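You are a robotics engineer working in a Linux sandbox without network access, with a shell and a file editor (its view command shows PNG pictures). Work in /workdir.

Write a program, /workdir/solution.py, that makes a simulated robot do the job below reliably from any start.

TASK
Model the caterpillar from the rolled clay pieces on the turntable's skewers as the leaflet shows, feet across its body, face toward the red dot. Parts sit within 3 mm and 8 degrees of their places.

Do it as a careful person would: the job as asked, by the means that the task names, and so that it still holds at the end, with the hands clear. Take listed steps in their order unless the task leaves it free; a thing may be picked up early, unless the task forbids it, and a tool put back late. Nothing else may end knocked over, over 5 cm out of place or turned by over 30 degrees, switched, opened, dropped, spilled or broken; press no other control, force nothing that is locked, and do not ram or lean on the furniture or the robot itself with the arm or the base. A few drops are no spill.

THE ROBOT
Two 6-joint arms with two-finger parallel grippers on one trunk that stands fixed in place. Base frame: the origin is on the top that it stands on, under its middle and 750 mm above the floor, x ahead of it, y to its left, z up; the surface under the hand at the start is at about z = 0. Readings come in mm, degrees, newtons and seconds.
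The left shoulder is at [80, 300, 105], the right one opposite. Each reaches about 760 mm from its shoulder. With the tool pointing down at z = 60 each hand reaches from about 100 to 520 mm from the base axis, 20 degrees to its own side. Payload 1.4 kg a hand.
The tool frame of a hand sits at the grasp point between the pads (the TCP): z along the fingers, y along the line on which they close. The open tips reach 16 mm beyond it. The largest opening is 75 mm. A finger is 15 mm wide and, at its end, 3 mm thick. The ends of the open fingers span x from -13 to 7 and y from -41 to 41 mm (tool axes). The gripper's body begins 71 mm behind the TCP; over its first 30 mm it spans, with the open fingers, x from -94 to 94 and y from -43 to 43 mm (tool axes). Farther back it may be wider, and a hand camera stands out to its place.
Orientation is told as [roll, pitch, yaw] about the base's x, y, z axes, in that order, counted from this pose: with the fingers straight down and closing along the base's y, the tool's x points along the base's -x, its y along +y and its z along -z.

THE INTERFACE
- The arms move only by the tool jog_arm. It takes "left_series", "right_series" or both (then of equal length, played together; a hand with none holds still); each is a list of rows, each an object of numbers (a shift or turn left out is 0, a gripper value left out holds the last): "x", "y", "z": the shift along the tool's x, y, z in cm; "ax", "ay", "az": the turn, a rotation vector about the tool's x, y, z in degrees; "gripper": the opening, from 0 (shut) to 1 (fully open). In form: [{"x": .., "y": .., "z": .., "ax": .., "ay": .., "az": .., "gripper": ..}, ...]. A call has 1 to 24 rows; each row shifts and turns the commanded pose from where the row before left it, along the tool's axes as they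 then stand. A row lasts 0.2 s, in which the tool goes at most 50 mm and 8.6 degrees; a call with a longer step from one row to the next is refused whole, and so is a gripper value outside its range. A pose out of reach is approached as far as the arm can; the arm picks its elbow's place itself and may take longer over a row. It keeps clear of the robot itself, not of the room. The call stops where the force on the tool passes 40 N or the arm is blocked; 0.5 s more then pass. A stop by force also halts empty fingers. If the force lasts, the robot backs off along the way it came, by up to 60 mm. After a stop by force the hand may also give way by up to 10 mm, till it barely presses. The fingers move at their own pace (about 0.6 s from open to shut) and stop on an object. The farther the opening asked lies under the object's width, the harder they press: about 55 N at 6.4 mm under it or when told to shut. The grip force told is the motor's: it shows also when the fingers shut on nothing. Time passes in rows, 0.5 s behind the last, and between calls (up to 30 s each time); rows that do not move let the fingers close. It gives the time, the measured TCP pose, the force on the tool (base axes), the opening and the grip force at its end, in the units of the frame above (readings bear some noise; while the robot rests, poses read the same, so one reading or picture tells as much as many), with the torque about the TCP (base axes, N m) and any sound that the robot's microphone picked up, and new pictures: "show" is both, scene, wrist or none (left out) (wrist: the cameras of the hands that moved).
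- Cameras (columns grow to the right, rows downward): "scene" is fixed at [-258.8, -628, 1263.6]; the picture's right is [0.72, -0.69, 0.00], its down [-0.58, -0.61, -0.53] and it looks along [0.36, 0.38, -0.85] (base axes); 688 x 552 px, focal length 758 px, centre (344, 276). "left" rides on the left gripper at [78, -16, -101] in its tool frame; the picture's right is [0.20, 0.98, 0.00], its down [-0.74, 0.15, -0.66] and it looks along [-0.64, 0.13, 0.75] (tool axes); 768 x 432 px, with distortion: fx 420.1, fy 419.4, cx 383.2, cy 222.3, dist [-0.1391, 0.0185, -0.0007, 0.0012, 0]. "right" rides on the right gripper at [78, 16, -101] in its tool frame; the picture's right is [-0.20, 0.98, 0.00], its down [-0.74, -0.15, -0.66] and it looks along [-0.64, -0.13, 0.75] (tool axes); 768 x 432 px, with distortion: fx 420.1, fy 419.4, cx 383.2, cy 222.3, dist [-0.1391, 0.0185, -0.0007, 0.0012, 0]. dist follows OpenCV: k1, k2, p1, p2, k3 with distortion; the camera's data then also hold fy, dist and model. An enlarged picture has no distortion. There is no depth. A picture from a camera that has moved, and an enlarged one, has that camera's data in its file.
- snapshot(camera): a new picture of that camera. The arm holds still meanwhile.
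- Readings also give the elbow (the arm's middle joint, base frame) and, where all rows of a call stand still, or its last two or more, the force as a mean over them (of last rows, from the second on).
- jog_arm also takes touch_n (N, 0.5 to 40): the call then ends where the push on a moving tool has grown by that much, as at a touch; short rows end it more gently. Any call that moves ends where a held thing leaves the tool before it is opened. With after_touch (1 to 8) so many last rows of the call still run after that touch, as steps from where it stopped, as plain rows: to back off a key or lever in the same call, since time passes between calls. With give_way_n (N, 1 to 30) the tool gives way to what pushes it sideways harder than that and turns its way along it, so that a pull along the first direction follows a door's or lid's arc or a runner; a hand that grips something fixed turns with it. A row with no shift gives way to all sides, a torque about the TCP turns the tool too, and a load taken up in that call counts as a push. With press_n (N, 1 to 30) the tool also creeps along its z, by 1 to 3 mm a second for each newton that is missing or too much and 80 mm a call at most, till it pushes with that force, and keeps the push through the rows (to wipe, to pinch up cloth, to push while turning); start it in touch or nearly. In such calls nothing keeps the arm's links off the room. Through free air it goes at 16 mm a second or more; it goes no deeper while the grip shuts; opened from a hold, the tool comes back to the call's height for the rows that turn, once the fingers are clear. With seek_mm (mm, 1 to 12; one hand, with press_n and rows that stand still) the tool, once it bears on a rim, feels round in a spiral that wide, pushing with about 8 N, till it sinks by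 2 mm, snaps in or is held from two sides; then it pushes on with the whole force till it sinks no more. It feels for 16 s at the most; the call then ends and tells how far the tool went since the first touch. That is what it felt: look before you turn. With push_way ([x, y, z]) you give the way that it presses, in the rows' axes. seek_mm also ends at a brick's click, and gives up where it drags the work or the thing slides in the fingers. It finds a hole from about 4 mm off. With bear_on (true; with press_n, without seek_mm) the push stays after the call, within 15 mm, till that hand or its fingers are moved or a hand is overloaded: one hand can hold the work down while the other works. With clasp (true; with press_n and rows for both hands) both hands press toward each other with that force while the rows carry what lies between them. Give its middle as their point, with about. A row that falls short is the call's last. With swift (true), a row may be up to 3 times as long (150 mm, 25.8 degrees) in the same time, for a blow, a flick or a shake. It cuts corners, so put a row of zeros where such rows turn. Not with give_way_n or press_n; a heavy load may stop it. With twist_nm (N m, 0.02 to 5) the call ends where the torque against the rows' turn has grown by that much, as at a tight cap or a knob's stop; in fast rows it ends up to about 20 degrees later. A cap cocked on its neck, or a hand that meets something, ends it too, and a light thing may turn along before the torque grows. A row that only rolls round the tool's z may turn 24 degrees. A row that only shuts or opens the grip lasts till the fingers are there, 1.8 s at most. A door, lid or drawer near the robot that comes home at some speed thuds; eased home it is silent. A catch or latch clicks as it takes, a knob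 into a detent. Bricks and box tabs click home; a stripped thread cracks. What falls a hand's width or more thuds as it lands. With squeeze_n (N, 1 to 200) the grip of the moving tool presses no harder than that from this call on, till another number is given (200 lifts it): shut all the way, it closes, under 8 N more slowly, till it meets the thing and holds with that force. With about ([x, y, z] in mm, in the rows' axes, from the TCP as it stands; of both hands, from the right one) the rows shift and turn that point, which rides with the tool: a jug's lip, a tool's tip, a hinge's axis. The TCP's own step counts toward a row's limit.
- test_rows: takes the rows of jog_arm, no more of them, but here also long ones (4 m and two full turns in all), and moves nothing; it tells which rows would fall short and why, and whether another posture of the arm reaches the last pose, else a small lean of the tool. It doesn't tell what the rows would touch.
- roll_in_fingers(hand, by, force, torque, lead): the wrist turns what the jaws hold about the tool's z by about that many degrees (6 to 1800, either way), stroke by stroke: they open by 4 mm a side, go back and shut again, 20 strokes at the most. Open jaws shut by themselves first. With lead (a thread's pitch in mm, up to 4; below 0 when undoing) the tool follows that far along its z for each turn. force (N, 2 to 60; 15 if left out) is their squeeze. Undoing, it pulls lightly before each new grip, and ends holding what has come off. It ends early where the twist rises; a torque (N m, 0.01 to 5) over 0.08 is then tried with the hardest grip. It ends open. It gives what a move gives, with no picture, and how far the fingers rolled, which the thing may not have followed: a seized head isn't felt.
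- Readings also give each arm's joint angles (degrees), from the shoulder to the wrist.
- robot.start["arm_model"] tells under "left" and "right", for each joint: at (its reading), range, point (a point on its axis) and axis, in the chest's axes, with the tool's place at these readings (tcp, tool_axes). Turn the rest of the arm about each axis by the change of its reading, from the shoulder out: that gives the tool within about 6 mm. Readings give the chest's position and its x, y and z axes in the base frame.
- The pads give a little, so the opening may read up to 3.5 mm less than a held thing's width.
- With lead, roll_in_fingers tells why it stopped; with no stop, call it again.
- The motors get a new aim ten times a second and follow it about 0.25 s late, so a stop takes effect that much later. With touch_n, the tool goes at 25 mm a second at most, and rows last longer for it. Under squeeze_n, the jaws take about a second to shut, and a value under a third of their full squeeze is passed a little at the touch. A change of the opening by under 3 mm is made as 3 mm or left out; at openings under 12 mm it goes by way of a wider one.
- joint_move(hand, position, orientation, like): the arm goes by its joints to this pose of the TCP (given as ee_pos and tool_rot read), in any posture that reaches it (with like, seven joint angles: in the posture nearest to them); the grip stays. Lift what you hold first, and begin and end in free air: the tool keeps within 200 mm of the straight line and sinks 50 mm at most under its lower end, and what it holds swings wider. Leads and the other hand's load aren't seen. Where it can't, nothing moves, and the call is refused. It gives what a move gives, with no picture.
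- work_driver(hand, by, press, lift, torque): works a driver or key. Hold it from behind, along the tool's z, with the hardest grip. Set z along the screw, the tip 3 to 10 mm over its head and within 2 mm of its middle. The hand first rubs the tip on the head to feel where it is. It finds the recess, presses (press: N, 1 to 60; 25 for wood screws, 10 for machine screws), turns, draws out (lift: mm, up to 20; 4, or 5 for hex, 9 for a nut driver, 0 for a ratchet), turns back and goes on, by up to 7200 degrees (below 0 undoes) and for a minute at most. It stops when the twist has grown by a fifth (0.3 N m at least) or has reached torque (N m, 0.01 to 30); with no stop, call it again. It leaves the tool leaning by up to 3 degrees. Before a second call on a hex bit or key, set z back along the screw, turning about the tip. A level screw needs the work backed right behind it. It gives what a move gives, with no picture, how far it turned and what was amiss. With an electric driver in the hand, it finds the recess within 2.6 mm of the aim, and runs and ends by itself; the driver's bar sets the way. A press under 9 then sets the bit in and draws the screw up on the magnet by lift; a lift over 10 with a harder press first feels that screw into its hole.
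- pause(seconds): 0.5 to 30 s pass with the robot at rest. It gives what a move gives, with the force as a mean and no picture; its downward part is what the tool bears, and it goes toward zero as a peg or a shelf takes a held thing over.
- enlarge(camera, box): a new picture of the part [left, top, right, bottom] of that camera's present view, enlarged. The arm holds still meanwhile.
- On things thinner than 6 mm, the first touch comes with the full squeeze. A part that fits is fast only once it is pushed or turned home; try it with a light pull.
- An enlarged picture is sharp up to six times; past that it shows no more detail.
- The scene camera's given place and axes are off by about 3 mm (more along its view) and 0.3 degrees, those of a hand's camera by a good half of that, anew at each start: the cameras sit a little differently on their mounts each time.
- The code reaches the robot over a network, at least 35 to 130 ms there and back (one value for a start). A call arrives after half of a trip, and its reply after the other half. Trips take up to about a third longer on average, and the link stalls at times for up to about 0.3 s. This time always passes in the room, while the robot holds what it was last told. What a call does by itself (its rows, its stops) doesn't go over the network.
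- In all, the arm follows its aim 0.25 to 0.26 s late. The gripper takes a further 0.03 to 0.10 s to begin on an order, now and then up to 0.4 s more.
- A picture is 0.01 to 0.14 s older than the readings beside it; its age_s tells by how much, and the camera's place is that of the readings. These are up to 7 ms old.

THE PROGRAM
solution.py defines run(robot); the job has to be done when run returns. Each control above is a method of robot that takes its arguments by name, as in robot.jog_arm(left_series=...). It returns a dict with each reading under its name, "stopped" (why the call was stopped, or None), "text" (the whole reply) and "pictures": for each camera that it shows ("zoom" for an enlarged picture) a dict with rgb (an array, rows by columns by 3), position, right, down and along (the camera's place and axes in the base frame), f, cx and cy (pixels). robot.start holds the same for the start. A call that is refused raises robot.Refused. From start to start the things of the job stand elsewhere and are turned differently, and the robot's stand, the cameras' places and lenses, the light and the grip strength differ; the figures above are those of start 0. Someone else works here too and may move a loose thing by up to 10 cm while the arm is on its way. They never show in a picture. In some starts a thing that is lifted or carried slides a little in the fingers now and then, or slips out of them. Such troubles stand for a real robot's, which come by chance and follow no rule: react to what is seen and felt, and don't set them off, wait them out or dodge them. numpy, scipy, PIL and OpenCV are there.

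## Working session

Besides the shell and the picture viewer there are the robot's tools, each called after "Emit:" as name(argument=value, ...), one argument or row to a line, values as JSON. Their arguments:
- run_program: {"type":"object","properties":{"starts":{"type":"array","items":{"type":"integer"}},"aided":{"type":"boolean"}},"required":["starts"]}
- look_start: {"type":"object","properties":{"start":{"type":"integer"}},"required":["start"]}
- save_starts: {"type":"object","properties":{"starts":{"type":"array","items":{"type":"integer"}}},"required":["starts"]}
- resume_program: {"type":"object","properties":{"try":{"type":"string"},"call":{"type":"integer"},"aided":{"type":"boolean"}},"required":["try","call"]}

Start 0 reads:
t: 0.0
left_ee_pos: [397.4, 297.1, 117.4]
left_tool_rot: [-0.1, 0.7, 0.1]
left_wrist_force: [1.0, -0.9, 0.6]
left_ft_torque: [0.0, -0.01, -0.01]
left_gripper_width: 75.1
left_gripper_force: 0.1
left_joint angles: [0.4, 25.2, 0.0, 75.5, 79.9, 89.9, 0.5]
left_elbow: [192.0, 299.3, 344.0]
right_ee_pos: [202.4, -522.6, 122.1]
right_tool_rot: [-0.6, 0.1, -0.1]
right_wrist_force: [-0.4, -0.3, 0.4]
right_ft_torque: [-0.01, -0.02, 0.01]
right_gripper_width: 75.1
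right_gripper_force: 0.1
right_joint angles: [-49.8, 3.6, 0.0, 101.6, 74.4, 90.5, -49.7]
right_elbow: [84.0, -328.1, 368.9]
chest position: [0.0, -0.0, 105.2]
chest axes: [[1.0, 0.0, 0.0], [0.0, 1.0, 0.0], [0.0, 0.0, 1.0]]
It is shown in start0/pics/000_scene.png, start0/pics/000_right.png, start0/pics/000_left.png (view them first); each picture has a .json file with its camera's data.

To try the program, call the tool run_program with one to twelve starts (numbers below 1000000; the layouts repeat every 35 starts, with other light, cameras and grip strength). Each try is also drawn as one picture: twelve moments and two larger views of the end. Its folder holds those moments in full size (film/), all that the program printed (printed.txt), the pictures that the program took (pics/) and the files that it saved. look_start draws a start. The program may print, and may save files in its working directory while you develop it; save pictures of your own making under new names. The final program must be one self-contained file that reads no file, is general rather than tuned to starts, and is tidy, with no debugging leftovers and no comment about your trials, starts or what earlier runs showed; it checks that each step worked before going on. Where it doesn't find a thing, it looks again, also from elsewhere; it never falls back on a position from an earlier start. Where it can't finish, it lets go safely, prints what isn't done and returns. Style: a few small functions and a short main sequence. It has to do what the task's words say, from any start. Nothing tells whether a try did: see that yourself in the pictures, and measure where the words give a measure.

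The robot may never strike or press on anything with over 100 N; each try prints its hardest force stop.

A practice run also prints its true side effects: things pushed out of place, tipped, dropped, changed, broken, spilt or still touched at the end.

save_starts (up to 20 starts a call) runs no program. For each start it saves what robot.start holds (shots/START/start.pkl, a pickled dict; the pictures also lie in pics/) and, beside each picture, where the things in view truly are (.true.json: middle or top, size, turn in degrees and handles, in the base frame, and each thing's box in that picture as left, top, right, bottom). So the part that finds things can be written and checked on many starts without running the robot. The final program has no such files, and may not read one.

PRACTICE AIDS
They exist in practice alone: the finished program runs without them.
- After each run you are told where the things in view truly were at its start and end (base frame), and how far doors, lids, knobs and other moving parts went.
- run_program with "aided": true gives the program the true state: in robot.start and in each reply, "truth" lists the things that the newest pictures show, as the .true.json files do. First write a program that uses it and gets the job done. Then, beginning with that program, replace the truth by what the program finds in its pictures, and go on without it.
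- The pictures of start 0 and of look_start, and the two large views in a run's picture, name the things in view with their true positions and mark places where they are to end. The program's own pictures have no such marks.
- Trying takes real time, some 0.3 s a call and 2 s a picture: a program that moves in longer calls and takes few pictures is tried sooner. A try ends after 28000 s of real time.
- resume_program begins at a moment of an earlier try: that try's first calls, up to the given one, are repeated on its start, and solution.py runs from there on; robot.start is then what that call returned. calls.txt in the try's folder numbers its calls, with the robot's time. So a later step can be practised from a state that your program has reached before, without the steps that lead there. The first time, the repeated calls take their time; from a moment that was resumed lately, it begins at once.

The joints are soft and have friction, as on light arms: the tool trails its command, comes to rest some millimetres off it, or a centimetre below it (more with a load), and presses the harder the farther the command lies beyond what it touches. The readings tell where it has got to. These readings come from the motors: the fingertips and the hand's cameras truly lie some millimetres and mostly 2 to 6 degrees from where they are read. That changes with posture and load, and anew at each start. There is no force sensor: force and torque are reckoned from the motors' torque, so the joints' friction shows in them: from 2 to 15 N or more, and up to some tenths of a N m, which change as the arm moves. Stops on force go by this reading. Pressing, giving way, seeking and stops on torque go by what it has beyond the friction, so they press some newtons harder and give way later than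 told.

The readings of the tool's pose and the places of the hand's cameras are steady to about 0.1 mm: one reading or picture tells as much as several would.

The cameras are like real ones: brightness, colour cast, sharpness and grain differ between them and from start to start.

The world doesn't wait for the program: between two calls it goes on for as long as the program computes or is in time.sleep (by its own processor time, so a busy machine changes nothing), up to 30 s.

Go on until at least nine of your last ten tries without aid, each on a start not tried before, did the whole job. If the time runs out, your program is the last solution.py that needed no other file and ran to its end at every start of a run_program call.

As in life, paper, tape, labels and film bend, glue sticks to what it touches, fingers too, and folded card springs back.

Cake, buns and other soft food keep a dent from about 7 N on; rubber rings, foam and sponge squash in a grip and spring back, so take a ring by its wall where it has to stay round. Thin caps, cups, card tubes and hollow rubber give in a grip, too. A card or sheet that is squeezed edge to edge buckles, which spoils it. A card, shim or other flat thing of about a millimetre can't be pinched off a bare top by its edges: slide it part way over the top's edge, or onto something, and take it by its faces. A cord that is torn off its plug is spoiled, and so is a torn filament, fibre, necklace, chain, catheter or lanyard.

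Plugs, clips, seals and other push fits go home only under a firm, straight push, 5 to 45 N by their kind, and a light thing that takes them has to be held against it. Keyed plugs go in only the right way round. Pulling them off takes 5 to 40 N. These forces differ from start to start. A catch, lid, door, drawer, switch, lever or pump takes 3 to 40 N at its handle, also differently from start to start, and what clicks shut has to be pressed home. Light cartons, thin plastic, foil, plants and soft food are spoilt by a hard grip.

```bash
cd /workdir; ls -laR . | head -50; cat start0/pics/*.json; nproc; free -g; python3 -c "import numpy, scipy, cv2, PIL; print(numpy.__version__, scipy.__version__, cv2.__version__, PIL.__version__)"
```

```text
.:
total 16
drwxr-xr-x  4 agent agent 4096 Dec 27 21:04 .
drwxr-xr-x 22 root  root  4096 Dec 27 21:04 ..
drwxr-xr-x  2 agent agent 4096 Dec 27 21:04 pics
drwxr-xr-x  3 agent agent 4096 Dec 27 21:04 start0

./pics:
total 8
drwxr-xr-x 2 agent agent 4096 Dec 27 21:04 .
drwxr-xr-x 4 agent agent 4096 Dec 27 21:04 ..

./start0:
total 12
drwxr-xr-x 3 agent agent 4096 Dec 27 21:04 .
drwxr-xr-x 4 agent agent 4096 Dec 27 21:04 ..
drwxr-xr-x 2 agent agent 4096 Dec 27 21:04 pics

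./start0/pics:
total 1488
drwxr-xr-x 2 agent agent   4096 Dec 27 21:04 .
drwxr-xr-x 3 agent agent   4096 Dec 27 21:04 ..
-rw-r--r-- 1 agent agent    274 Jan  1  1970 000_left.json
-rw-r--r-- 1 agent agent 349165 Jan  1  1970 000_left.png
-rw-r--r-- 1 agent agent    276 Jan  1  1970 000_right.json
-rw-r--r-- 1 agent agent 468320 Jan  1  1970 000_right.png
-rw-r--r-- 1 agent agent    197 Jan  1  1970 000_scene.json
-rw-r--r-- 1 agent agent 677760 Jan  1  1970 000_scene.png
{"position": [321.1, 280.5, 219.0], "right": [-0.2057, 0.9786, 0.0006], "down": [0.7465, 0.1566, 0.6467], "along": [0.6328, 0.1334, -0.7627], "f": 420.1, "cx": 383.2, "cy": 222.3, "fy": 419.4, "dist": [-0.1391, 0.0185, -0.0007, 0.0012, 0], "model": "radial", "age_s": 0.028}{"position": [124.3, -505.1, 222.9], "right": [0.2047, 0.9787, -0.011], "down": [0.7394, -0.1473, 0.6569], "along": [0.6414, -0.1426, -0.7538], "f": 420.1, "cx": 383.2, "cy": 222.3, "fy": 419.4, "dist": [-0.1391, 0.0185, -0.0007, 0.0012, 0], "model": "radial", "age_s": 0.029}{"position": [-258.8, -628.0, 1263.6], "right": [0.7248, -0.689, 0.0], "down": [-0.5845, -0.6148, -0.5296], "along": [0.3649, 0.3838, -0.8482], "f": 758.3, "cx": 344.0, "cy": 276.0, "age_s": 0.068}2
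               total        used        free      shared  buff/cache   available
Mem:               3           0           3           0           0           3
Swap:              0           0           0
2.3.5 1.16.1 4.12.0 12.3.0
```

View /workdir/start0/pics/000_scene.png

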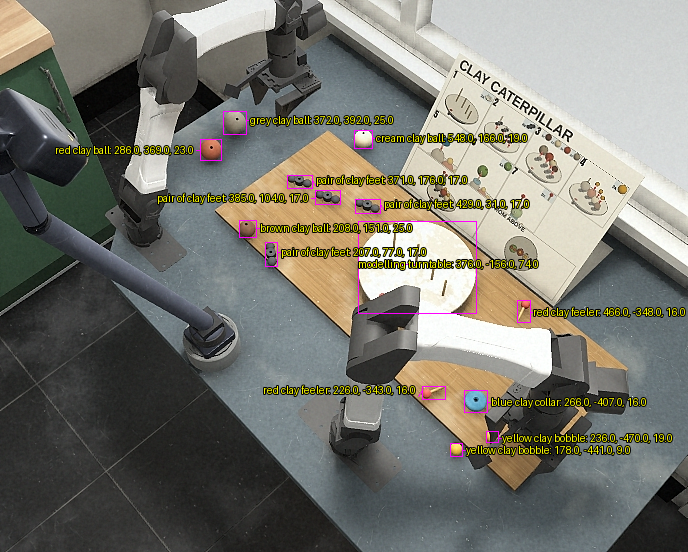

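View /workdir/start0/pics/000_right.png

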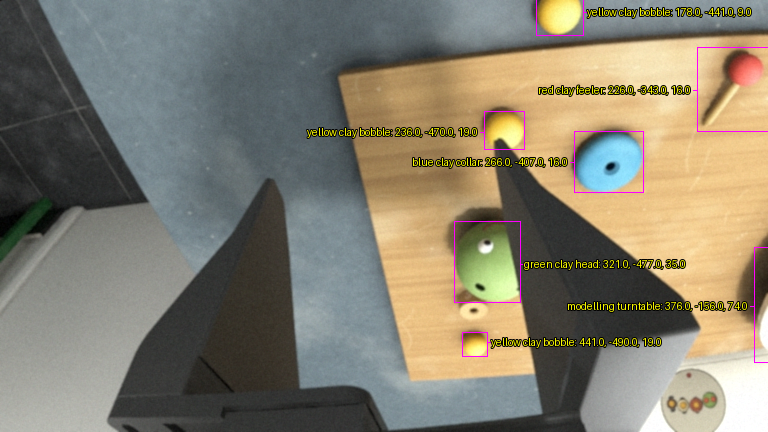

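View /workdir/start0/pics/000_left.png

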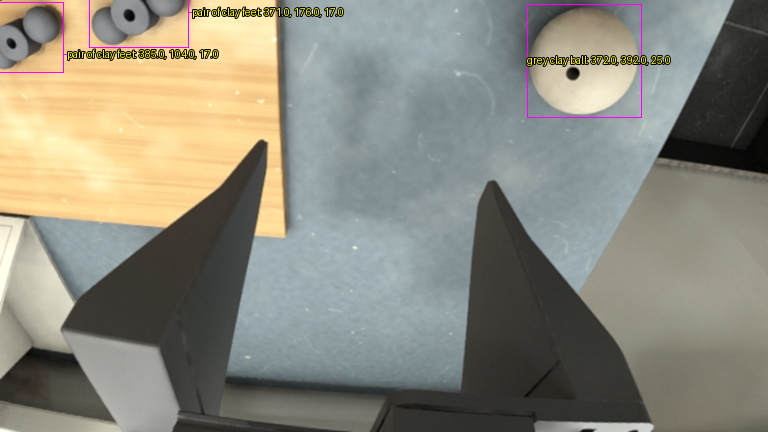

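Emit:
save_starts(
  starts=[0,1,2,3,4,5,6,7,8,9,10,11,12,13,14,15,16,17,18,19],
)

```text
shots/0: start.pkl, pics/000_scene.true.json, pics/000_right.true.json, pics/000_left.true.json
shots/1: start.pkl, pics/000_scene.true.json, pics/000_right.true.json, pics/000_left.true.json
shots/2: start.pkl, pics/000_scene.true.json, pics/000_right.true.json, pics/000_left.true.json
shots/3: start.pkl, pics/000_scene.true.json, pics/000_right.true.json, pics/000_left.true.json
shots/4: start.pkl, pics/000_scene.true.json, pics/000_right.true.json, pics/000_left.true.json
shots/5: start.pkl, pics/000_scene.true.json, pics/000_right.true.json, pics/000_left.true.json
shots/6: start.pkl, pics/000_scene.true.json, pics/000_right.true.json, pics/000_left.true.json
shots/7: start.pkl, pics/000_scene.true.json, pics/000_right.true.json, pics/000_left.true.json
shots/8: start.pkl, pics/000_scene.true.json, pics/000_right.true.json, pics/000_left.true.json
shots/9: start.pkl, pics/000_scene.true.json, pics/000_right.true.json, pics/000_left.true.json
shots/10: start.pkl, pics/000_scene.true.json, pics/000_right.true.json, pics/000_left.true.json
shots/11: start.pkl, pics/000_scene.true.json, pics/000_right.true.json, pics/000_left.true.json
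shots/12: start.pkl, pics/000_scene.true.json, pics/000_right.true.json, pics/000_left.true.json
shots/13: start.pkl, pics/000_scene.true.json, pics/000_right.true.json, pics/000_left.true.json
shots/14: start.pkl, pics/000_scene.true.json, pics/000_right.true.json, pics/000_left.true.json
shots/15: start.pkl, pics/000_scene.true.json, pics/000_right.true.json, pics/000_left.true.json
shots/16: start.pkl, pics/000_scene.true.json, pics/000_right.true.json, pics/000_left.true.json
shots/17: start.pkl, pics/000_scene.true.json, pics/000_right.true.json, pics/000_left.true.json
shots/18: start.pkl, pics/000_scene.true.json, pics/000_right.true.json, pics/000_left.true.json
shots/19: start.pkl, pics/000_scene.true.json, pics/000_right.true.json, pics/000_left.true.json
```

Emit:
look_start(
  start=1,
)

```text
t: 0.0
left_ee_pos: [396.4, 296.9, 117.3]
left_tool_rot: [-0.3, 0.9, 0.0]
left_wrist_force: [-0.2, 0.3, -0.3]
left_ft_torque: [-0.01, 0.03, -0.01]
left_gripper_width: 75.0
left_gripper_force: 0.0
left_joint angles: [0.3, 25.2, 0.0, 75.7, 80.0, 89.7, 0.4]
left_elbow: [192.0, 298.9, 344.1]
right_ee_pos: [396.0, -296.9, 122.5]
right_tool_rot: [0.3, 1.6, -0.1]
right_wrist_force: [-1.0, 0.4, 0.2]
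right_ft_torque: [0.0, 0.0, 0.01]
right_gripper_width: 75.0
right_gripper_force: 0.0
right_joint angles: [0.3, 25.9, 0.0, 73.6, 82.1, 89.7, 0.5]
right_elbow: [194.9, -299.0, 343.0]
chest position: [-0.1, 0.1, 104.9]
chest axes: [[1.0, 0.0, 0.0], [0.0, 1.0, 0.0], [0.0, 0.0, 1.0]]
pictures: runs/002_start1/pics/000_scene.png, runs/002_start1/pics/000_right.png, runs/002_start1/pics/000_left.png
```

```bash
cd /workdir; ls -R shots/0 runs; cat shots/0/pics/000_scene.true.json; echo; cat shots/0/pics/000_right.true.json; python3 -c "
import pickle
d=pickle.load(open('shots/0/start.pkl','rb'))
for k,v in d.items():
    if k=='pictures':
        for c,p in v.items(): print(c,{a:(b if a!='rgb' else b.shape) for a,b in p.items()})
    else: print(k,':',v)
"
```

```text
runs:
002_start1

runs/002_start1:
pics

runs/002_start1/pics:
000_left.json
000_left.png
000_right.json
000_right.png
000_scene.json
000_scene.png

shots/0:
pics
start.pkl

shots/0/pics:
000_left.json
000_left.png
000_left.true.json
000_right.json
000_right.png
000_right.true.json
000_scene.json
000_scene.png
000_scene.true.json
{"time_s": 0.0, "things": [{"name": "modelling turntable", "centre": [376.0, -156.0, 74.0], "size": [224.0, 224.0, 128.0], "yaw": -90.0, "tilt": 0, "foot_top_z": [10.0, 138.0], "box": [358, 221, 476, 313]}, {"name": "pair of clay feet", "centre": [429.0, 31.0, 17.0], "size": [20.0, 53.0, 13.0], "yaw": -159.0, "tilt": 0, "foot_top_z": [10.0, 23.0], "box": [355, 199, 380, 213]}, {"name": "grey clay ball", "centre": [372.0, 392.0, 25.0], "size": [50.0, 50.0, 48.0], "yaw": 41.0, "tilt": 32, "foot_top_z": [-14.0, 64.0], "box": [223, 111, 246, 134]}, {"name": "pair of clay feet", "centre": [385.0, 104.0, 17.0], "size": [20.0, 53.0, 13.0], "yaw": 25.0, "tilt": 0, "foot_top_z": [10.0, 23.0], "box":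 [315, 190, 340, 204]}, {"name": "red clay ball", "centre": [286.0, 369.0, 23.0], "size": [46.0, 46.0, 44.0], "yaw": 157.0, "tilt": 34, "foot_top_z": [-10.0, 56.0], "box": [200, 139, 221, 160]}, {"name": "yellow clay bobble", "centre": [441.0, -490.0, 19.0], "size": [21.0, 21.0, 18.0], "yaw": 150.0, "tilt": 0, "foot_top_z": [10.0, 28.0]}, {"name": "pair of clay feet", "centre": [371.0, 176.0, 17.0], "size": [20.0, 53.0, 13.0], "yaw": -155.0, "tilt": 0, "foot_top_z": [10.0, 23.0], "box": [287, 175, 312, 188]}, {"name": "cream clay ball", "centre": [548.0, 166.0, 19.0], "size": [40.0, 40.0, 37.0], "yaw": -101.0, "tilt": 0, "foot_top_z": [0.0, 37.0], "box": [354, 130, 372, 148]}, {"name": "yellow clay bobble", "centre": [178.0, -441.0, 9.0], "size": [21.0, 21.0, 18.0], "yaw": 116.0, "tilt": 0, "foot_top_z": [0.0, 18.0], "box": [450, 443, 462, 456]}, {"name": "pair of clay feet", "centre": [207.0, 77.0, 17.0], "size": [20.0, 53.0, 13.0], "yaw": 146.0, "tilt": 0, "foot_top_z": [10.0, 23.0], "box": [265, 242, 277, 266]}, {"name": "brown clay ball", "centre": [208.0, 151.0, 25.0], "size": [34.0, 34.0, 31.0], "yaw": 69.0, "tilt": 0, "foot_top_z": [10.0, 41.0], "box": [239, 220, 256, 237]}, {"name": "yellow clay bobble", "centre": [236.0, -470.0, 19.0], "size": [21.0, 21.0, 18.0], "yaw": -48.0, "tilt": 0, "foot_top_z": [10.0, 28.0], "box": [486, 431, 498, 442]}, {"name": "blue clay collar", "centre": [266.0, -407.0, 16.0], "size": [40.0, 40.0, 11.0], "yaw": 81.0, "tilt": 0, "foot_top_z": [10.0, 21.0], "box": [464, 390, 487, 412]}, {"name": "green clay head", "centre": [321.0, -477.0, 35.0], "size": [51.0, 49.0, 50.0], "yaw": -97.0, "tilt": 0, "foot_top_z": [10.0, 60.0]}, {"name": "red clay feeler", "centre": [466.0, -348.0, 16.0], "size": [17.0, 16.0, 46.0], "yaw": 107.0, "tilt":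 81, "foot_top_z": [4.0, 27.0], "box": [517, 300, 530, 322]}, {"name": "red clay feeler", "centre": [226.0, -343.0, 16.0], "size": [17.0, 16.0, 46.0], "yaw": 73.0, "tilt": 81, "foot_top_z": [4.0, 27.0], "box": [422, 386, 445, 399]}]}
{"time_s": 0.0, "things": [{"name": "modelling turntable", "centre": [376.0, -156.0, 74.0], "size": [224.0, 224.0, 128.0], "yaw": -90.0, "tilt": 0, "foot_top_z": [10.0, 138.0], "box": [754, 247, 792, 362]}, {"name": "pair of clay feet", "centre": [429.0, 31.0, 17.0], "size": [20.0, 53.0, 13.0], "yaw": -159.0, "tilt": 0, "foot_top_z": [10.0, 23.0]}, {"name": "grey clay ball", "centre": [372.0, 392.0, 25.0], "size": [50.0, 50.0, 48.0], "yaw": 41.0, "tilt": 32, "foot_top_z": [-14.0, 64.0]}, {"name": "pair of clay feet", "centre": [385.0, 104.0, 17.0], "size": [20.0, 53.0, 13.0], "yaw": 25.0, "tilt": 0, "foot_top_z": [10.0, 23.0]}, {"name": "red clay ball", "centre": [286.0, 369.0, 23.0], "size": [46.0, 46.0, 44.0], "yaw": 157.0, "tilt": 34, "foot_top_z": [-10.0, 56.0]}, {"name": "yellow clay bobble", "centre": [441.0, -490.0, 19.0], "size": [21.0, 21.0, 18.0], "yaw": 150.0, "tilt": 0, "foot_top_z": [10.0, 28.0], "box": [462, 332, 487, 356]}, {"name": "pair of clay feet", "centre": [371.0, 176.0, 17.0], "size": [20.0, 53.0, 13.0], "yaw": -155.0, "tilt": 0, "foot_top_z": [10.0, 23.0]}, {"name": "cream clay ball", "centre": [548.0, 166.0, 19.0], "size": [40.0, 40.0, 37.0], "yaw": -101.0, "tilt": 0, "foot_top_z": [0.0, 37.0]}, {"name": "yellow clay bobble", "centre": [178.0, -441.0, 9.0], "size": [21.0, 21.0, 18.0], "yaw": 116.0, "tilt": 0, "foot_top_z": [0.0, 18.0], "box": [536, -12, 583, 35]}, {"name": "pair of clay feet", "centre": [207.0, 77.0, 17.0], "size": [20.0, 53.0, 13.0], "yaw": 146.0, "tilt": 0, "foot_top_z": [10.0, 23.0]}, {"name": "brown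 clay ball", "centre": [208.0, 151.0, 25.0], "size": [34.0, 34.0, 31.0], "yaw": 69.0, "tilt": 0, "foot_top_z": [10.0, 41.0]}, {"name": "yellow clay bobble", "centre": [236.0, -470.0, 19.0], "size": [21.0, 21.0, 18.0], "yaw": -48.0, "tilt": 0, "foot_top_z": [10.0, 28.0], "box": [484, 111, 524, 149]}, {"name": "blue clay collar", "centre": [266.0, -407.0, 16.0], "size": [40.0, 40.0, 11.0], "yaw": 81.0, "tilt": 0, "foot_top_z": [10.0, 21.0], "box": [574, 131, 643, 192]}, {"name": "green clay head", "centre": [321.0, -477.0, 35.0], "size": [51.0, 49.0, 50.0], "yaw": -97.0, "tilt": 0, "foot_top_z": [10.0, 60.0], "box": [454, 221, 520, 302]}, {"name": "red clay feeler", "centre": [466.0, -348.0, 16.0], "size": [17.0, 16.0, 46.0], "yaw": 107.0, "tilt": 81, "foot_top_z": [4.0, 27.0]}, {"name": "red clay feeler", "centre": [226.0, -343.0, 16.0], "size": [17.0, 16.0, 46.0], "yaw": 73.0, "tilt": 81, "foot_top_z": [4.0, 27.0], "box": [697, 47, 768, 131]}]}stopped : None
text : t: 0.0
left_ee_pos: [397.4, 297.1, 117.4]
left_tool_rot: [-0.1, 0.7, 0.1]
left_wrist_force: [1.0, -0.9, 0.6]
left_ft_torque: [0.0, -0.01, -0.01]
left_gripper_width: 75.1
left_gripper_force: 0.1
left_joint angles: [0.4, 25.2, 0.0, 75.5, 79.9, 89.9, 0.5]
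left_elbow: [192.0, 299.3, 344.0]
right_ee_pos: [202.4, -522.6, 122.1]
right_tool_rot: [-0.6, 0.1, -0.1]
right_wrist_force: [-0.4, -0.3, 0.4]
right_ft_torque: [-0.01, -0.02, 0.01]
right_gripper_width: 75.1
right_gripper_force: 0.1
right_joint angles: [-49.8, 3.6, 0.0, 101.6, 74.4, 90.5, -49.7]
right_elbow: [84.0, -328.1, 368.9]
chest position: [0.0, -0.0, 105.2]
chest axes: [[1.0, 0.0, 0.0], [0.0, 1.0, 0.0], [0.0, 0.0, 1.0]]
t : 0.0
left_ee_pos : [397.4, 297.1, 117.4]
left_tool_rot : [-0.1, 0.7, 0.1]
left_wrist_force : [1.0, -0.9, 0.6]
left_ft_torque : [0.0, -0.01, -0.01]
left_gripper_width : 75.1
left_gripper_force : 0.1
left_joint angles : [0.4, 25.2, 0.0, 75.5, 79.9, 89.9, 0.5]
left_elbow : [192.0, 299.3, 344.0]
right_ee_pos : [202.4, -522.6, 122.1]
right_tool_rot : [-0.6, 0.1, -0.1]
right_wrist_force : [-0.4, -0.3, 0.4]
right_ft_torque : [-0.01, -0.02, 0.01]
right_gripper_width : 75.1
right_gripper_force : 0.1
right_joint angles : [-49.8, 3.6, 0.0, 101.6, 74.4, 90.5, -49.7]
right_elbow : [84.0, -328.1, 368.9]
chest position : [0.0, -0.0, 105.2]
chest axes : [[1.0, 0.0, 0.0], [0.0, 1.0, 0.0], [0.0, 0.0, 1.0]]
scene {'position': array([-258.8, -628. , 1263.6]), 'right': array([ 0.7248, -0.689 ,  0.    ]), 'down': array([-0.5845, -0.6148, -0.5296]), 'along': array([ 0.3649,  0.3838, -0.8482]), 'f': 758.3, 'cx': 344.0, 'cy': 276.0, 'age_s': 0.068, 'rgb': (552, 688, 3)}
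right {'position': array([ 124.3, -505.1,  222.9]), 'right': array([ 0.2047,  0.9787, -0.011 ]), 'down': array([ 0.7394, -0.1473,  0.6569]), 'along': array([ 0.6414, -0.1426, -0.7538]), 'f': 420.1, 'cx': 383.2, 'cy': 222.3, 'fy': 419.4, 'dist': array([-0.1391,  0.0185, -0.0007,  0.0012,  0.    ]), 'model': 'radial', 'age_s': 0.029, 'rgb': (432, 768, 3)}
left {'position': array([321.1, 280.5, 219. ]), 'right': array([-2.057e-01,  9.786e-01,  6.000e-04]), 'down': array([0.7465, 0.1566, 0.6467]), 'along': array([ 0.6328,  0.1334, -0.7627]), 'f': 420.1, 'cx': 383.2, 'cy': 222.3, 'fy': 419.4, 'dist': array([-0.1391,  0.0185, -0.0007,  0.0012,  0.    ]), 'model': 'radial', 'age_s': 0.028, 'rgb': (432, 768, 3)}
arm_model : {'left': {'at': [0.36, 25.22, 0.0, 75.55, 79.93, 89.87, 0.48], 'range': [[-148.0, 173.0], [-88.0, 118.0], [0.0, 0.0], [2.0, 175.0], [-88.0, 88.0], [2.0, 178.0], [-118.0, 118.0]], 'point': [[60.0, 300.0, -40.9], [80.0, 299.8, 0.0], [80.0, 299.8, 0.0], [192.5, 299.1, 238.9], [444.4, 297.5, 252.1], [483.0, 297.3, 177.6], [443.0, 297.5, 142.8]], 'axis': [[0.0, 0.0, -1.0], [0.0063, 1.0, 0.0], [0.0, 0.0, 0.0], [0.0063, 1.0, 0.0], [0.0063, 1.0, 0.0], [0.9999, -0.0063, -0.0122], [0.0122, 0.0022, 0.9999]], 'slides': [False, False, False, False, False, False, False], 'tcp': [397.4, 297.1, 12.3], 'tool_axes': [[-0.9999, -0.0021, 0.0122], [-0.0022, 1.0, -0.0022], [-0.0122, -0.0022, -0.9999]]}, 'right': {'at': [-49.83, 3.56, 0.0, 101.6, 74.41, 90.46, -49.69], 'range': [[-148.0, 173.0], [-88.0, 118.0], [0.0, 0.0], [2.0, 175.0], [-88.0, 88.0], [2.0, 178.0], [-118.0, 118.0]], 'point': [[60.0, -300.0, -40.9], [72.9, -315.3, 0.0], [72.9, -315.3, 0.0], [83.5, -327.8, 263.5], [246.2, -520.5, 257.4], [272.0, -551.1, 183.7], [246.5, -521.3, 148.1]], 'axis': [[0.0, 0.0, 1.0], [0.7641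, 0.6451, 0.0], [0.0, 0.0, 0.0], [0.7641, 0.6451, 0.0], [0.7641, 0.6451, 0.0], [-0.6451, 0.7641, -0.0074], [-0.0014, -0.0109, -0.9999]], 'slides': [False, False, False, False, False, False, False], 'tcp': [202.3, -522.6, 17.1], 'tool_axes': [[-1.0, 0.0025, 0.0014], [0.0025, 0.9999, -0.0109], [-0.0014, -0.0109, -0.9999]]}}
```

View /workdir/runs/002_start1/pics/000_scene.png

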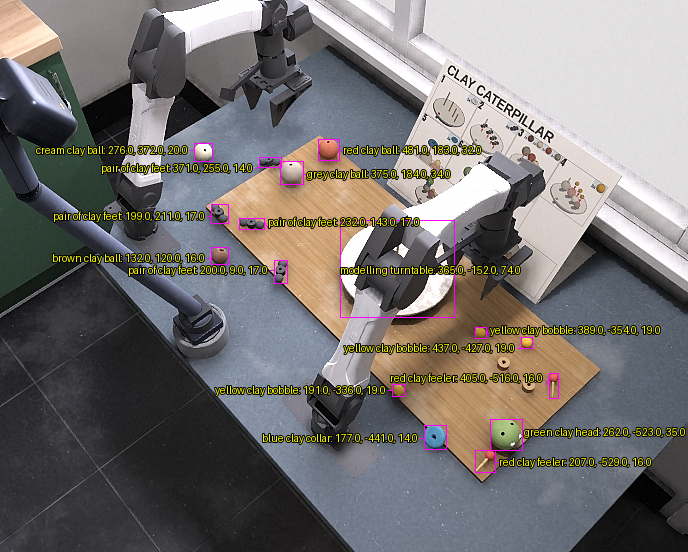

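Emit:
save_starts(
  starts=[20,21,22,23,24,25,26,27,28,29,30,31,32,33,34],
)

```text
shots/20: start.pkl, pics/000_scene.true.json, pics/000_right.true.json, pics/000_left.true.json
shots/21: start.pkl, pics/000_scene.true.json, pics/000_right.true.json, pics/000_left.true.json
shots/22: start.pkl, pics/000_scene.true.json, pics/000_right.true.json, pics/000_left.true.json
shots/23: start.pkl, pics/000_scene.true.json, pics/000_right.true.json, pics/000_left.true.json
shots/24: start.pkl, pics/000_scene.true.json, pics/000_right.true.json, pics/000_left.true.json
shots/25: start.pkl, pics/000_scene.true.json, pics/000_right.true.json, pics/000_left.true.json
shots/26: start.pkl, pics/000_scene.true.json, pics/000_right.true.json, pics/000_left.true.json
shots/27: start.pkl, pics/000_scene.true.json, pics/000_right.true.json, pics/000_left.true.json
shots/28: start.pkl, pics/000_scene.true.json, pics/000_right.true.json, pics/000_left.true.json
shots/29: start.pkl, pics/000_scene.true.json, pics/000_right.true.json, pics/000_left.true.json
shots/30: start.pkl, pics/000_scene.true.json, pics/000_right.true.json, pics/000_left.true.json
shots/31: start.pkl, pics/000_scene.true.json, pics/000_right.true.json, pics/000_left.true.json
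shots/32: start.pkl, pics/000_scene.true.json, pics/000_right.true.json, pics/000_left.true.json
shots/33: start.pkl, pics/000_scene.true.json, pics/000_right.true.json, pics/000_left.true.json
shots/34: start.pkl, pics/000_scene.true.json, pics/000_right.true.json, pics/000_left.true.json
```

```bash
cd /workdir; cat > solution.py <<'EOF'
import numpy as np
def run(robot):
    for box in ([400,50,640,310],[430,80,540,170],[500,110,630,230],[400,140,520,240],[480,190,600,300],[350,215,480,320],[410,360,530,470],[220,160,390,280]):
        r = robot.enlarge(camera='scene', box=box)
        p = r['pictures']['zoom']
        print({k:(v if k!='rgb' else v.shape) for k,v in p.items()})
    print(r['text'])
    r = robot.enlarge(camera='right', box=[420,200,560,370])
    p = r['pictures']['zoom']
    print({k:(v if k!='rgb' else v.shape) for k,v in p.items()})
    print(r.keys())
    print(robot.start.get('truth'))
    print([a for a in dir(robot)])
EOF
```

```text
(no output)
```

Emit:
run_program(
  starts=[0],
  aided=true,
)

```text
start 0: the program ran to its end; ended at 1 s after 9 calls; force stops 0; side effects: none; picture: runs/004_start0/film.png
truly, at the start (base frame, mm): modelling turntable middle [376.0, -156.0, 74.0], turned -90.0 degrees; pair of clay feet middle [429.0, 31.0, 17.0], turned -159.0 degrees; grey clay ball middle [372.0, 392.0, 25.0], turned 41.0 degrees; pair of clay feet middle [385.0, 104.0, 17.0], turned 25.0 degrees; red clay ball middle [286.0, 369.0, 23.0], turned 157.0 degrees; yellow clay bobble middle [441.0, -490.0, 19.0], turned 150.0 degrees; pair of clay feet middle [371.0, 176.0, 17.0], turned -155.0 degrees; cream clay ball middle [548.0, 166.0, 19.0], turned -101.0 degrees; yellow clay bobble middle [178.0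, -441.0, 9.0], turned 116.0 degrees; pair of clay feet middle [207.0, 77.0, 17.0], turned 146.0 degrees; brown clay ball middle [208.0, 151.0, 25.0], turned 69.0 degrees; yellow clay bobble middle [236.0, -470.0, 19.0], turned -48.0 degrees; blue clay collar middle [266.0, -407.0, 16.0], turned 81.0 degrees; green clay head middle [321.0, -477.0, 35.0], turned -97.0 degrees; red clay feeler middle [466.0, -348.0, 16.0], turned 107.0 degrees; red clay feeler middle [226.0, -343.0, 16.0], turned 73.0 degrees
truly, at the end (base frame, mm): modelling turntable middle [376.0, -156.0, 74.0], turned -90.0 degrees; pair of clay feet middle [429.0, 31.0, 17.0], turned -159.0 degrees; grey clay ball middle [372.0, 392.0, 25.0], turned 41.0 degrees; pair of clay feet middle [385.0, 104.0, 17.0], turned 25.0 degrees; red clay ball middle [286.0, 369.0, 23.0], turned 157.0 degrees; yellow clay bobble middle [441.0, -490.0, 19.0], turned 150.0 degrees; pair of clay feet middle [371.0, 176.0, 17.0], turned -155.0 degrees; cream clay ball middle [548.0, 166.0, 19.0], turned -101.0 degrees; yellow clay bobble middle [178.0, -441.0, 9.0], turned 116.0 degrees; pair of clay feet middle [207.0, 77.0, 17.0], turned 146.0 degrees; brown clay ball middle [208.0, 151.0, 25.0], turned 69.0 degrees; yellow clay bobble middle [236.0, -470.0, 19.0], turned -48.0 degrees; blue clay collar middle [266.0, -407.0, 16.0], turned 81.0 degrees; green clay head middle [321.0, -477.0, 35.0], turned -97.0 degrees; red clay feeler middle [466.0, -348.0, 16.0], turned 107.0 degrees; red clay feeler middle [226.0, -343.0, 16.0], turned 73.0 degrees
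ilt': 0, 'foot_top_z': [10.0, 23.0]}, {'name': 'grey clay ball', 'centre': [372.0, 392.0, 25.0], 'size': [50.0, 50.0, 48.0], 'yaw': 41.0, 'tilt': 32, 'foot_top_z': [-14.0, 64.0]}, {'name': 'pair of clay feet', 'centre': [385.0, 104.0, 17.0], 'size': [20.0, 53.0, 13.0], 'yaw': 25.0, 'tilt': 0, 'foot_top_z': [10.0, 23.0]}, {'name': 'red clay ball', 'centre': [286.0, 369.0, 23.0], 'size': [46.0, 46.0, 44.0], 'yaw': 157.0, 'tilt': 34, 'foot_top_z': [-10.0, 56.0]}, {'name': 'yellow clay bobble', 'centre': [441.0, -490.0, 19.0], 'size': [21.0, 21.0, 18.0], 'yaw': 150.0, 'tilt': 0, 'foot_top_z': [10.0, 28.0]}, {'name': 'pair of clay feet', 'centre': [371.0, 176.0, 17.0], 'size': [20.0, 53.0, 13.0], 'yaw': -155.0, 'tilt': 0, 'foot_top_z': [10.0, 23.0]}, {'name': 'cream clay ball', 'centre': [548.0, 166.0, 19.0], 'size': [40.0, 40.0, 37.0], 'yaw': -101.0, 'tilt': 0, 'foot_top_z': [0.0, 37.0]}, {'name': 'yellow clay bobble', 'centre': [178.0, -441.0, 9.0], 'size': [21.0, 21.0, 18.0], 'yaw': 116.0, 'tilt': 0, 'foot_top_z': [0.0, 18.0]}, {'name': 'pair of clay feet', 'centre': [207.0, 77.0, 17.0], 'size': [20.0, 53.0, 13.0], 'yaw': 146.0, 'tilt': 0, 'foot_top_z': [10.0, 23.0]}, {'name': 'brown clay ball', 'centre': [208.0, 151.0, 25.0], 'size': [34.0, 34.0, 31.0], 'yaw': 69.0, 'tilt': 0, 'foot_top_z': [10.0, 41.0]}, {'name': 'yellow clay bobble', 'centre': [236.0, -470.0, 19.0], 'size': [21.0, 21.0, 18.0], 'yaw': -48.0, 'tilt': 0, 'foot_top_z': [10.0, 28.0]}, {'name': 'blue clay collar', 'centre': [266.0, -407.0, 16.0], 'size': [40.0, 40.0, 11.0], 'yaw': 81.0, 'tilt': 0, 'foot_top_z': [10.0, 21.0]}, {'name': 'green clay head', 'centre': [321.0, -477.0, 35.0], 'size': [51.0, 49.0, 50.0], 'yaw': -97.0, 'tilt': 0, 'foot_top_z': [10.0, 60.0]}, {'name': 'red clay feeler', 'centre': [466.0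, -348.0, 16.0], 'size': [17.0, 16.0, 46.0], 'yaw': 107.0, 'tilt': 81, 'foot_top_z': [4.0, 27.0]}, {'name': 'red clay feeler', 'centre': [226.0, -343.0, 16.0], 'size': [17.0, 16.0, 46.0], 'yaw': 73.0, 'tilt': 81, 'foot_top_z': [4.0, 27.0]}]
['Refused', '__class__', '__delattr__', '__dict__', '__dir__', '__doc__', '__eq__', '__firstlineno__', '__format__', '__ge__', '__getattr__', '__getattribute__', '__getstate__', '__gt__', '__hash__', '__init__', '__init_subclass__', '__le__', '__lt__', '__module__', '__ne__', '__new__', '__reduce__', '__reduce_ex__', '__repr__', '__setattr__', '__sizeof__', '__static_attributes__', '__str__', '__subclasshook__', '__weakref__', '_answer', '_n', 'start']
```

```bash
cd /workdir; ls -R runs/004_start0; head -c 3000 runs/004_start0/printed.txt; cat runs/004_start0/calls.txt
```

```text
runs/004_start0:
calls.txt
film
film.png
pics
printed.txt
solution.py

runs/004_start0/film:
00_0s.png
01_0s.png
02_0s.png
03_0s.png
04_0s.png
05_0s.png
06_1s.png
07_1s.png
08_1s.png
09_1s.png
10_1s.png
11_1s.png

runs/004_start0/pics:
000_left.json
000_left.png
000_right.json
000_right.png
000_scene.json
000_scene.png
001_zoom.json
001_zoom.png
002_zoom.json
002_zoom.png
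003_zoom.json
003_zoom.png
004_zoom.json
004_zoom.png
005_zoom.json
005_zoom.png
006_zoom.json
006_zoom.png
007_zoom.json
007_zoom.png
008_zoom.json
008_zoom.png
009_zoom.json
009_zoom.png
{'position': array([-258.8, -628. , 1263.6]), 'right': array([ 0.7248, -0.689 ,  0.    ]), 'down': array([-0.5845, -0.6148, -0.5296]), 'along': array([ 0.3649,  0.3838, -0.8482]), 'f': 1609.9, 'cx': -29.7, 'cy': 479.8, 'age_s': 0.091, 'rgb': (552, 688, 3)}
{'position': array([-258.8, -628. , 1263.6]), 'right': array([ 0.7248, -0.689 ,  0.    ]), 'down': array([-0.5845, -0.6148, -0.5296]), 'along': array([ 0.3649,  0.3838, -0.8482]), 'f': 4650.9, 'cx': -520.8, 'cy': 1202.1, 'age_s': 0.088, 'rgb': (552, 688, 3)}
{'position': array([-258.8, -628. , 1263.6]), 'right': array([ 0.7248, -0.689 ,  0.    ]), 'down': array([-0.5845, -0.6148, -0.5296]), 'along': array([ 0.3649,  0.3838, -0.8482]), 'f': 3488.2, 'cx': -672.6, 'cy': 763.6, 'age_s': 0.075, 'rgb': (552, 688, 3)}
{'position': array([-258.8, -628. , 1263.6]), 'right': array([ 0.7248, -0.689 ,  0.    ]), 'down': array([-0.5845, -0.6148, -0.5296]), 'along': array([ 0.3649,  0.3838, -0.8482]), 'f': 4185.8, 'cx': -296.3, 'cy': 750.7, 'age_s': 0.051, 'rgb': (552, 688, 3)}
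{'position': array([-258.8, -628. , 1263.6]), 'right': array([ 0.7248, -0.689 ,  0.    ]), 'down': array([-0.5845, -0.6148, -0.5296]), 'along': array([ 0.3649,  0.3838, -0.8482]), 'f': 3805.3, 'cx': -639.6, 'cy': 431.6, 'age_s': 0.075, 'rgb': (552, 688, 3)}
{'position': array([-258.8, -628. , 1263.6]), 'right': array([ 0.7248, -0.689 ,  0.    ]), 'down': array([-0.5845, -0.6148, -0.5296]), 'along': array([ 0.3649,  0.3838, -0.8482]), 'f': 3986.5, 'cx': -29.3, 'cy': 320.7, 'age_s': 0.062, 'rgb': (552, 688, 3)}
{'position': array([-258.8, -628. , 1263.6]), 'right': array([ 0.7248, -0.689 ,  0.    ]), 'down': array([-0.5845, -0.6148, -0.5296]), 'along': array([ 0.3649,  0.3838, -0.8482]), 'f': 3805.3, 'cx': -288.3, 'cy': -421.5, 'age_s': 0.058, 'rgb': (552, 688, 3)}
{'position': array([-258.8, -628. , 1263.6]), 'right': array([ 0.7248, -0.689 ,  0.    ]), 'down': array([-0.5845, -0.6148, -0.5296]), 'along': array([ 0.3649,  0.3838, -0.8482]), 'f': 3068.9, 'cx': 501.8, 'cy': 502.6, 'age_s': 0.112, 'rgb': (552, 688, 3)}
4.05 times; it has an f, cx and cy of its own
{'position': array([ 124.4, -505.1,  222.9]), 'right': array([ 0.2043,  0.9788, -0.0111]), 'down': array([ 0.7395, -0.1469,  0.6569]), 'along': array([ 0.6414, -0.1425, -0.7538]), 'f': 1029.8, 'cx': 112.5, 'cy': 55.9, 'age_s': 0.036, 'rgb': (435, 768, 3)}
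dict_keys(['stopped', 'text', '2.45 times; it has an f, cx and cy of its own', 'truth', 'pictures'])
[{'name': 'modelling turntable', 'centre': [376.0, -156.0, 74.0], 'size': [224.0, 224.0, 128.0], 'yaw': -90.0, 'tilt': 0, 'foot_top_z': [10.0, 138.0]}, {'name': 'pair of clay feet', 'centre': [429.0, 31.0, 17.0], 'size': [20.0, 53.0, 13.0], 'yaw': -159.0, 'tilt': 0, 'foot_top_z': [10.0, 23.0]}, {'name': 'grey clay ball', 'centre': [372.0, 392.0, 25.0], 'size': [50.0, 50.0, 48.0], 'yaw': 41.0, 'tilt': 32, 'foot_top_z': [-14.0, 64.0]}, {'name': 'pair of clay feet', 'centre': [385.0, 104.0, 17.0], 'size': [20.0, 53.0, 13.0], 'yaw':1 0.1 s enlarge
2 0.2 s enlarge
3 0.3 s enlarge
4 0.5 s enlarge
5 0.5 s enlarge
6 0.7 s enlarge
7 0.8 s enlarge
8 0.9 s enlarge
9 1.0 s enlarge
```

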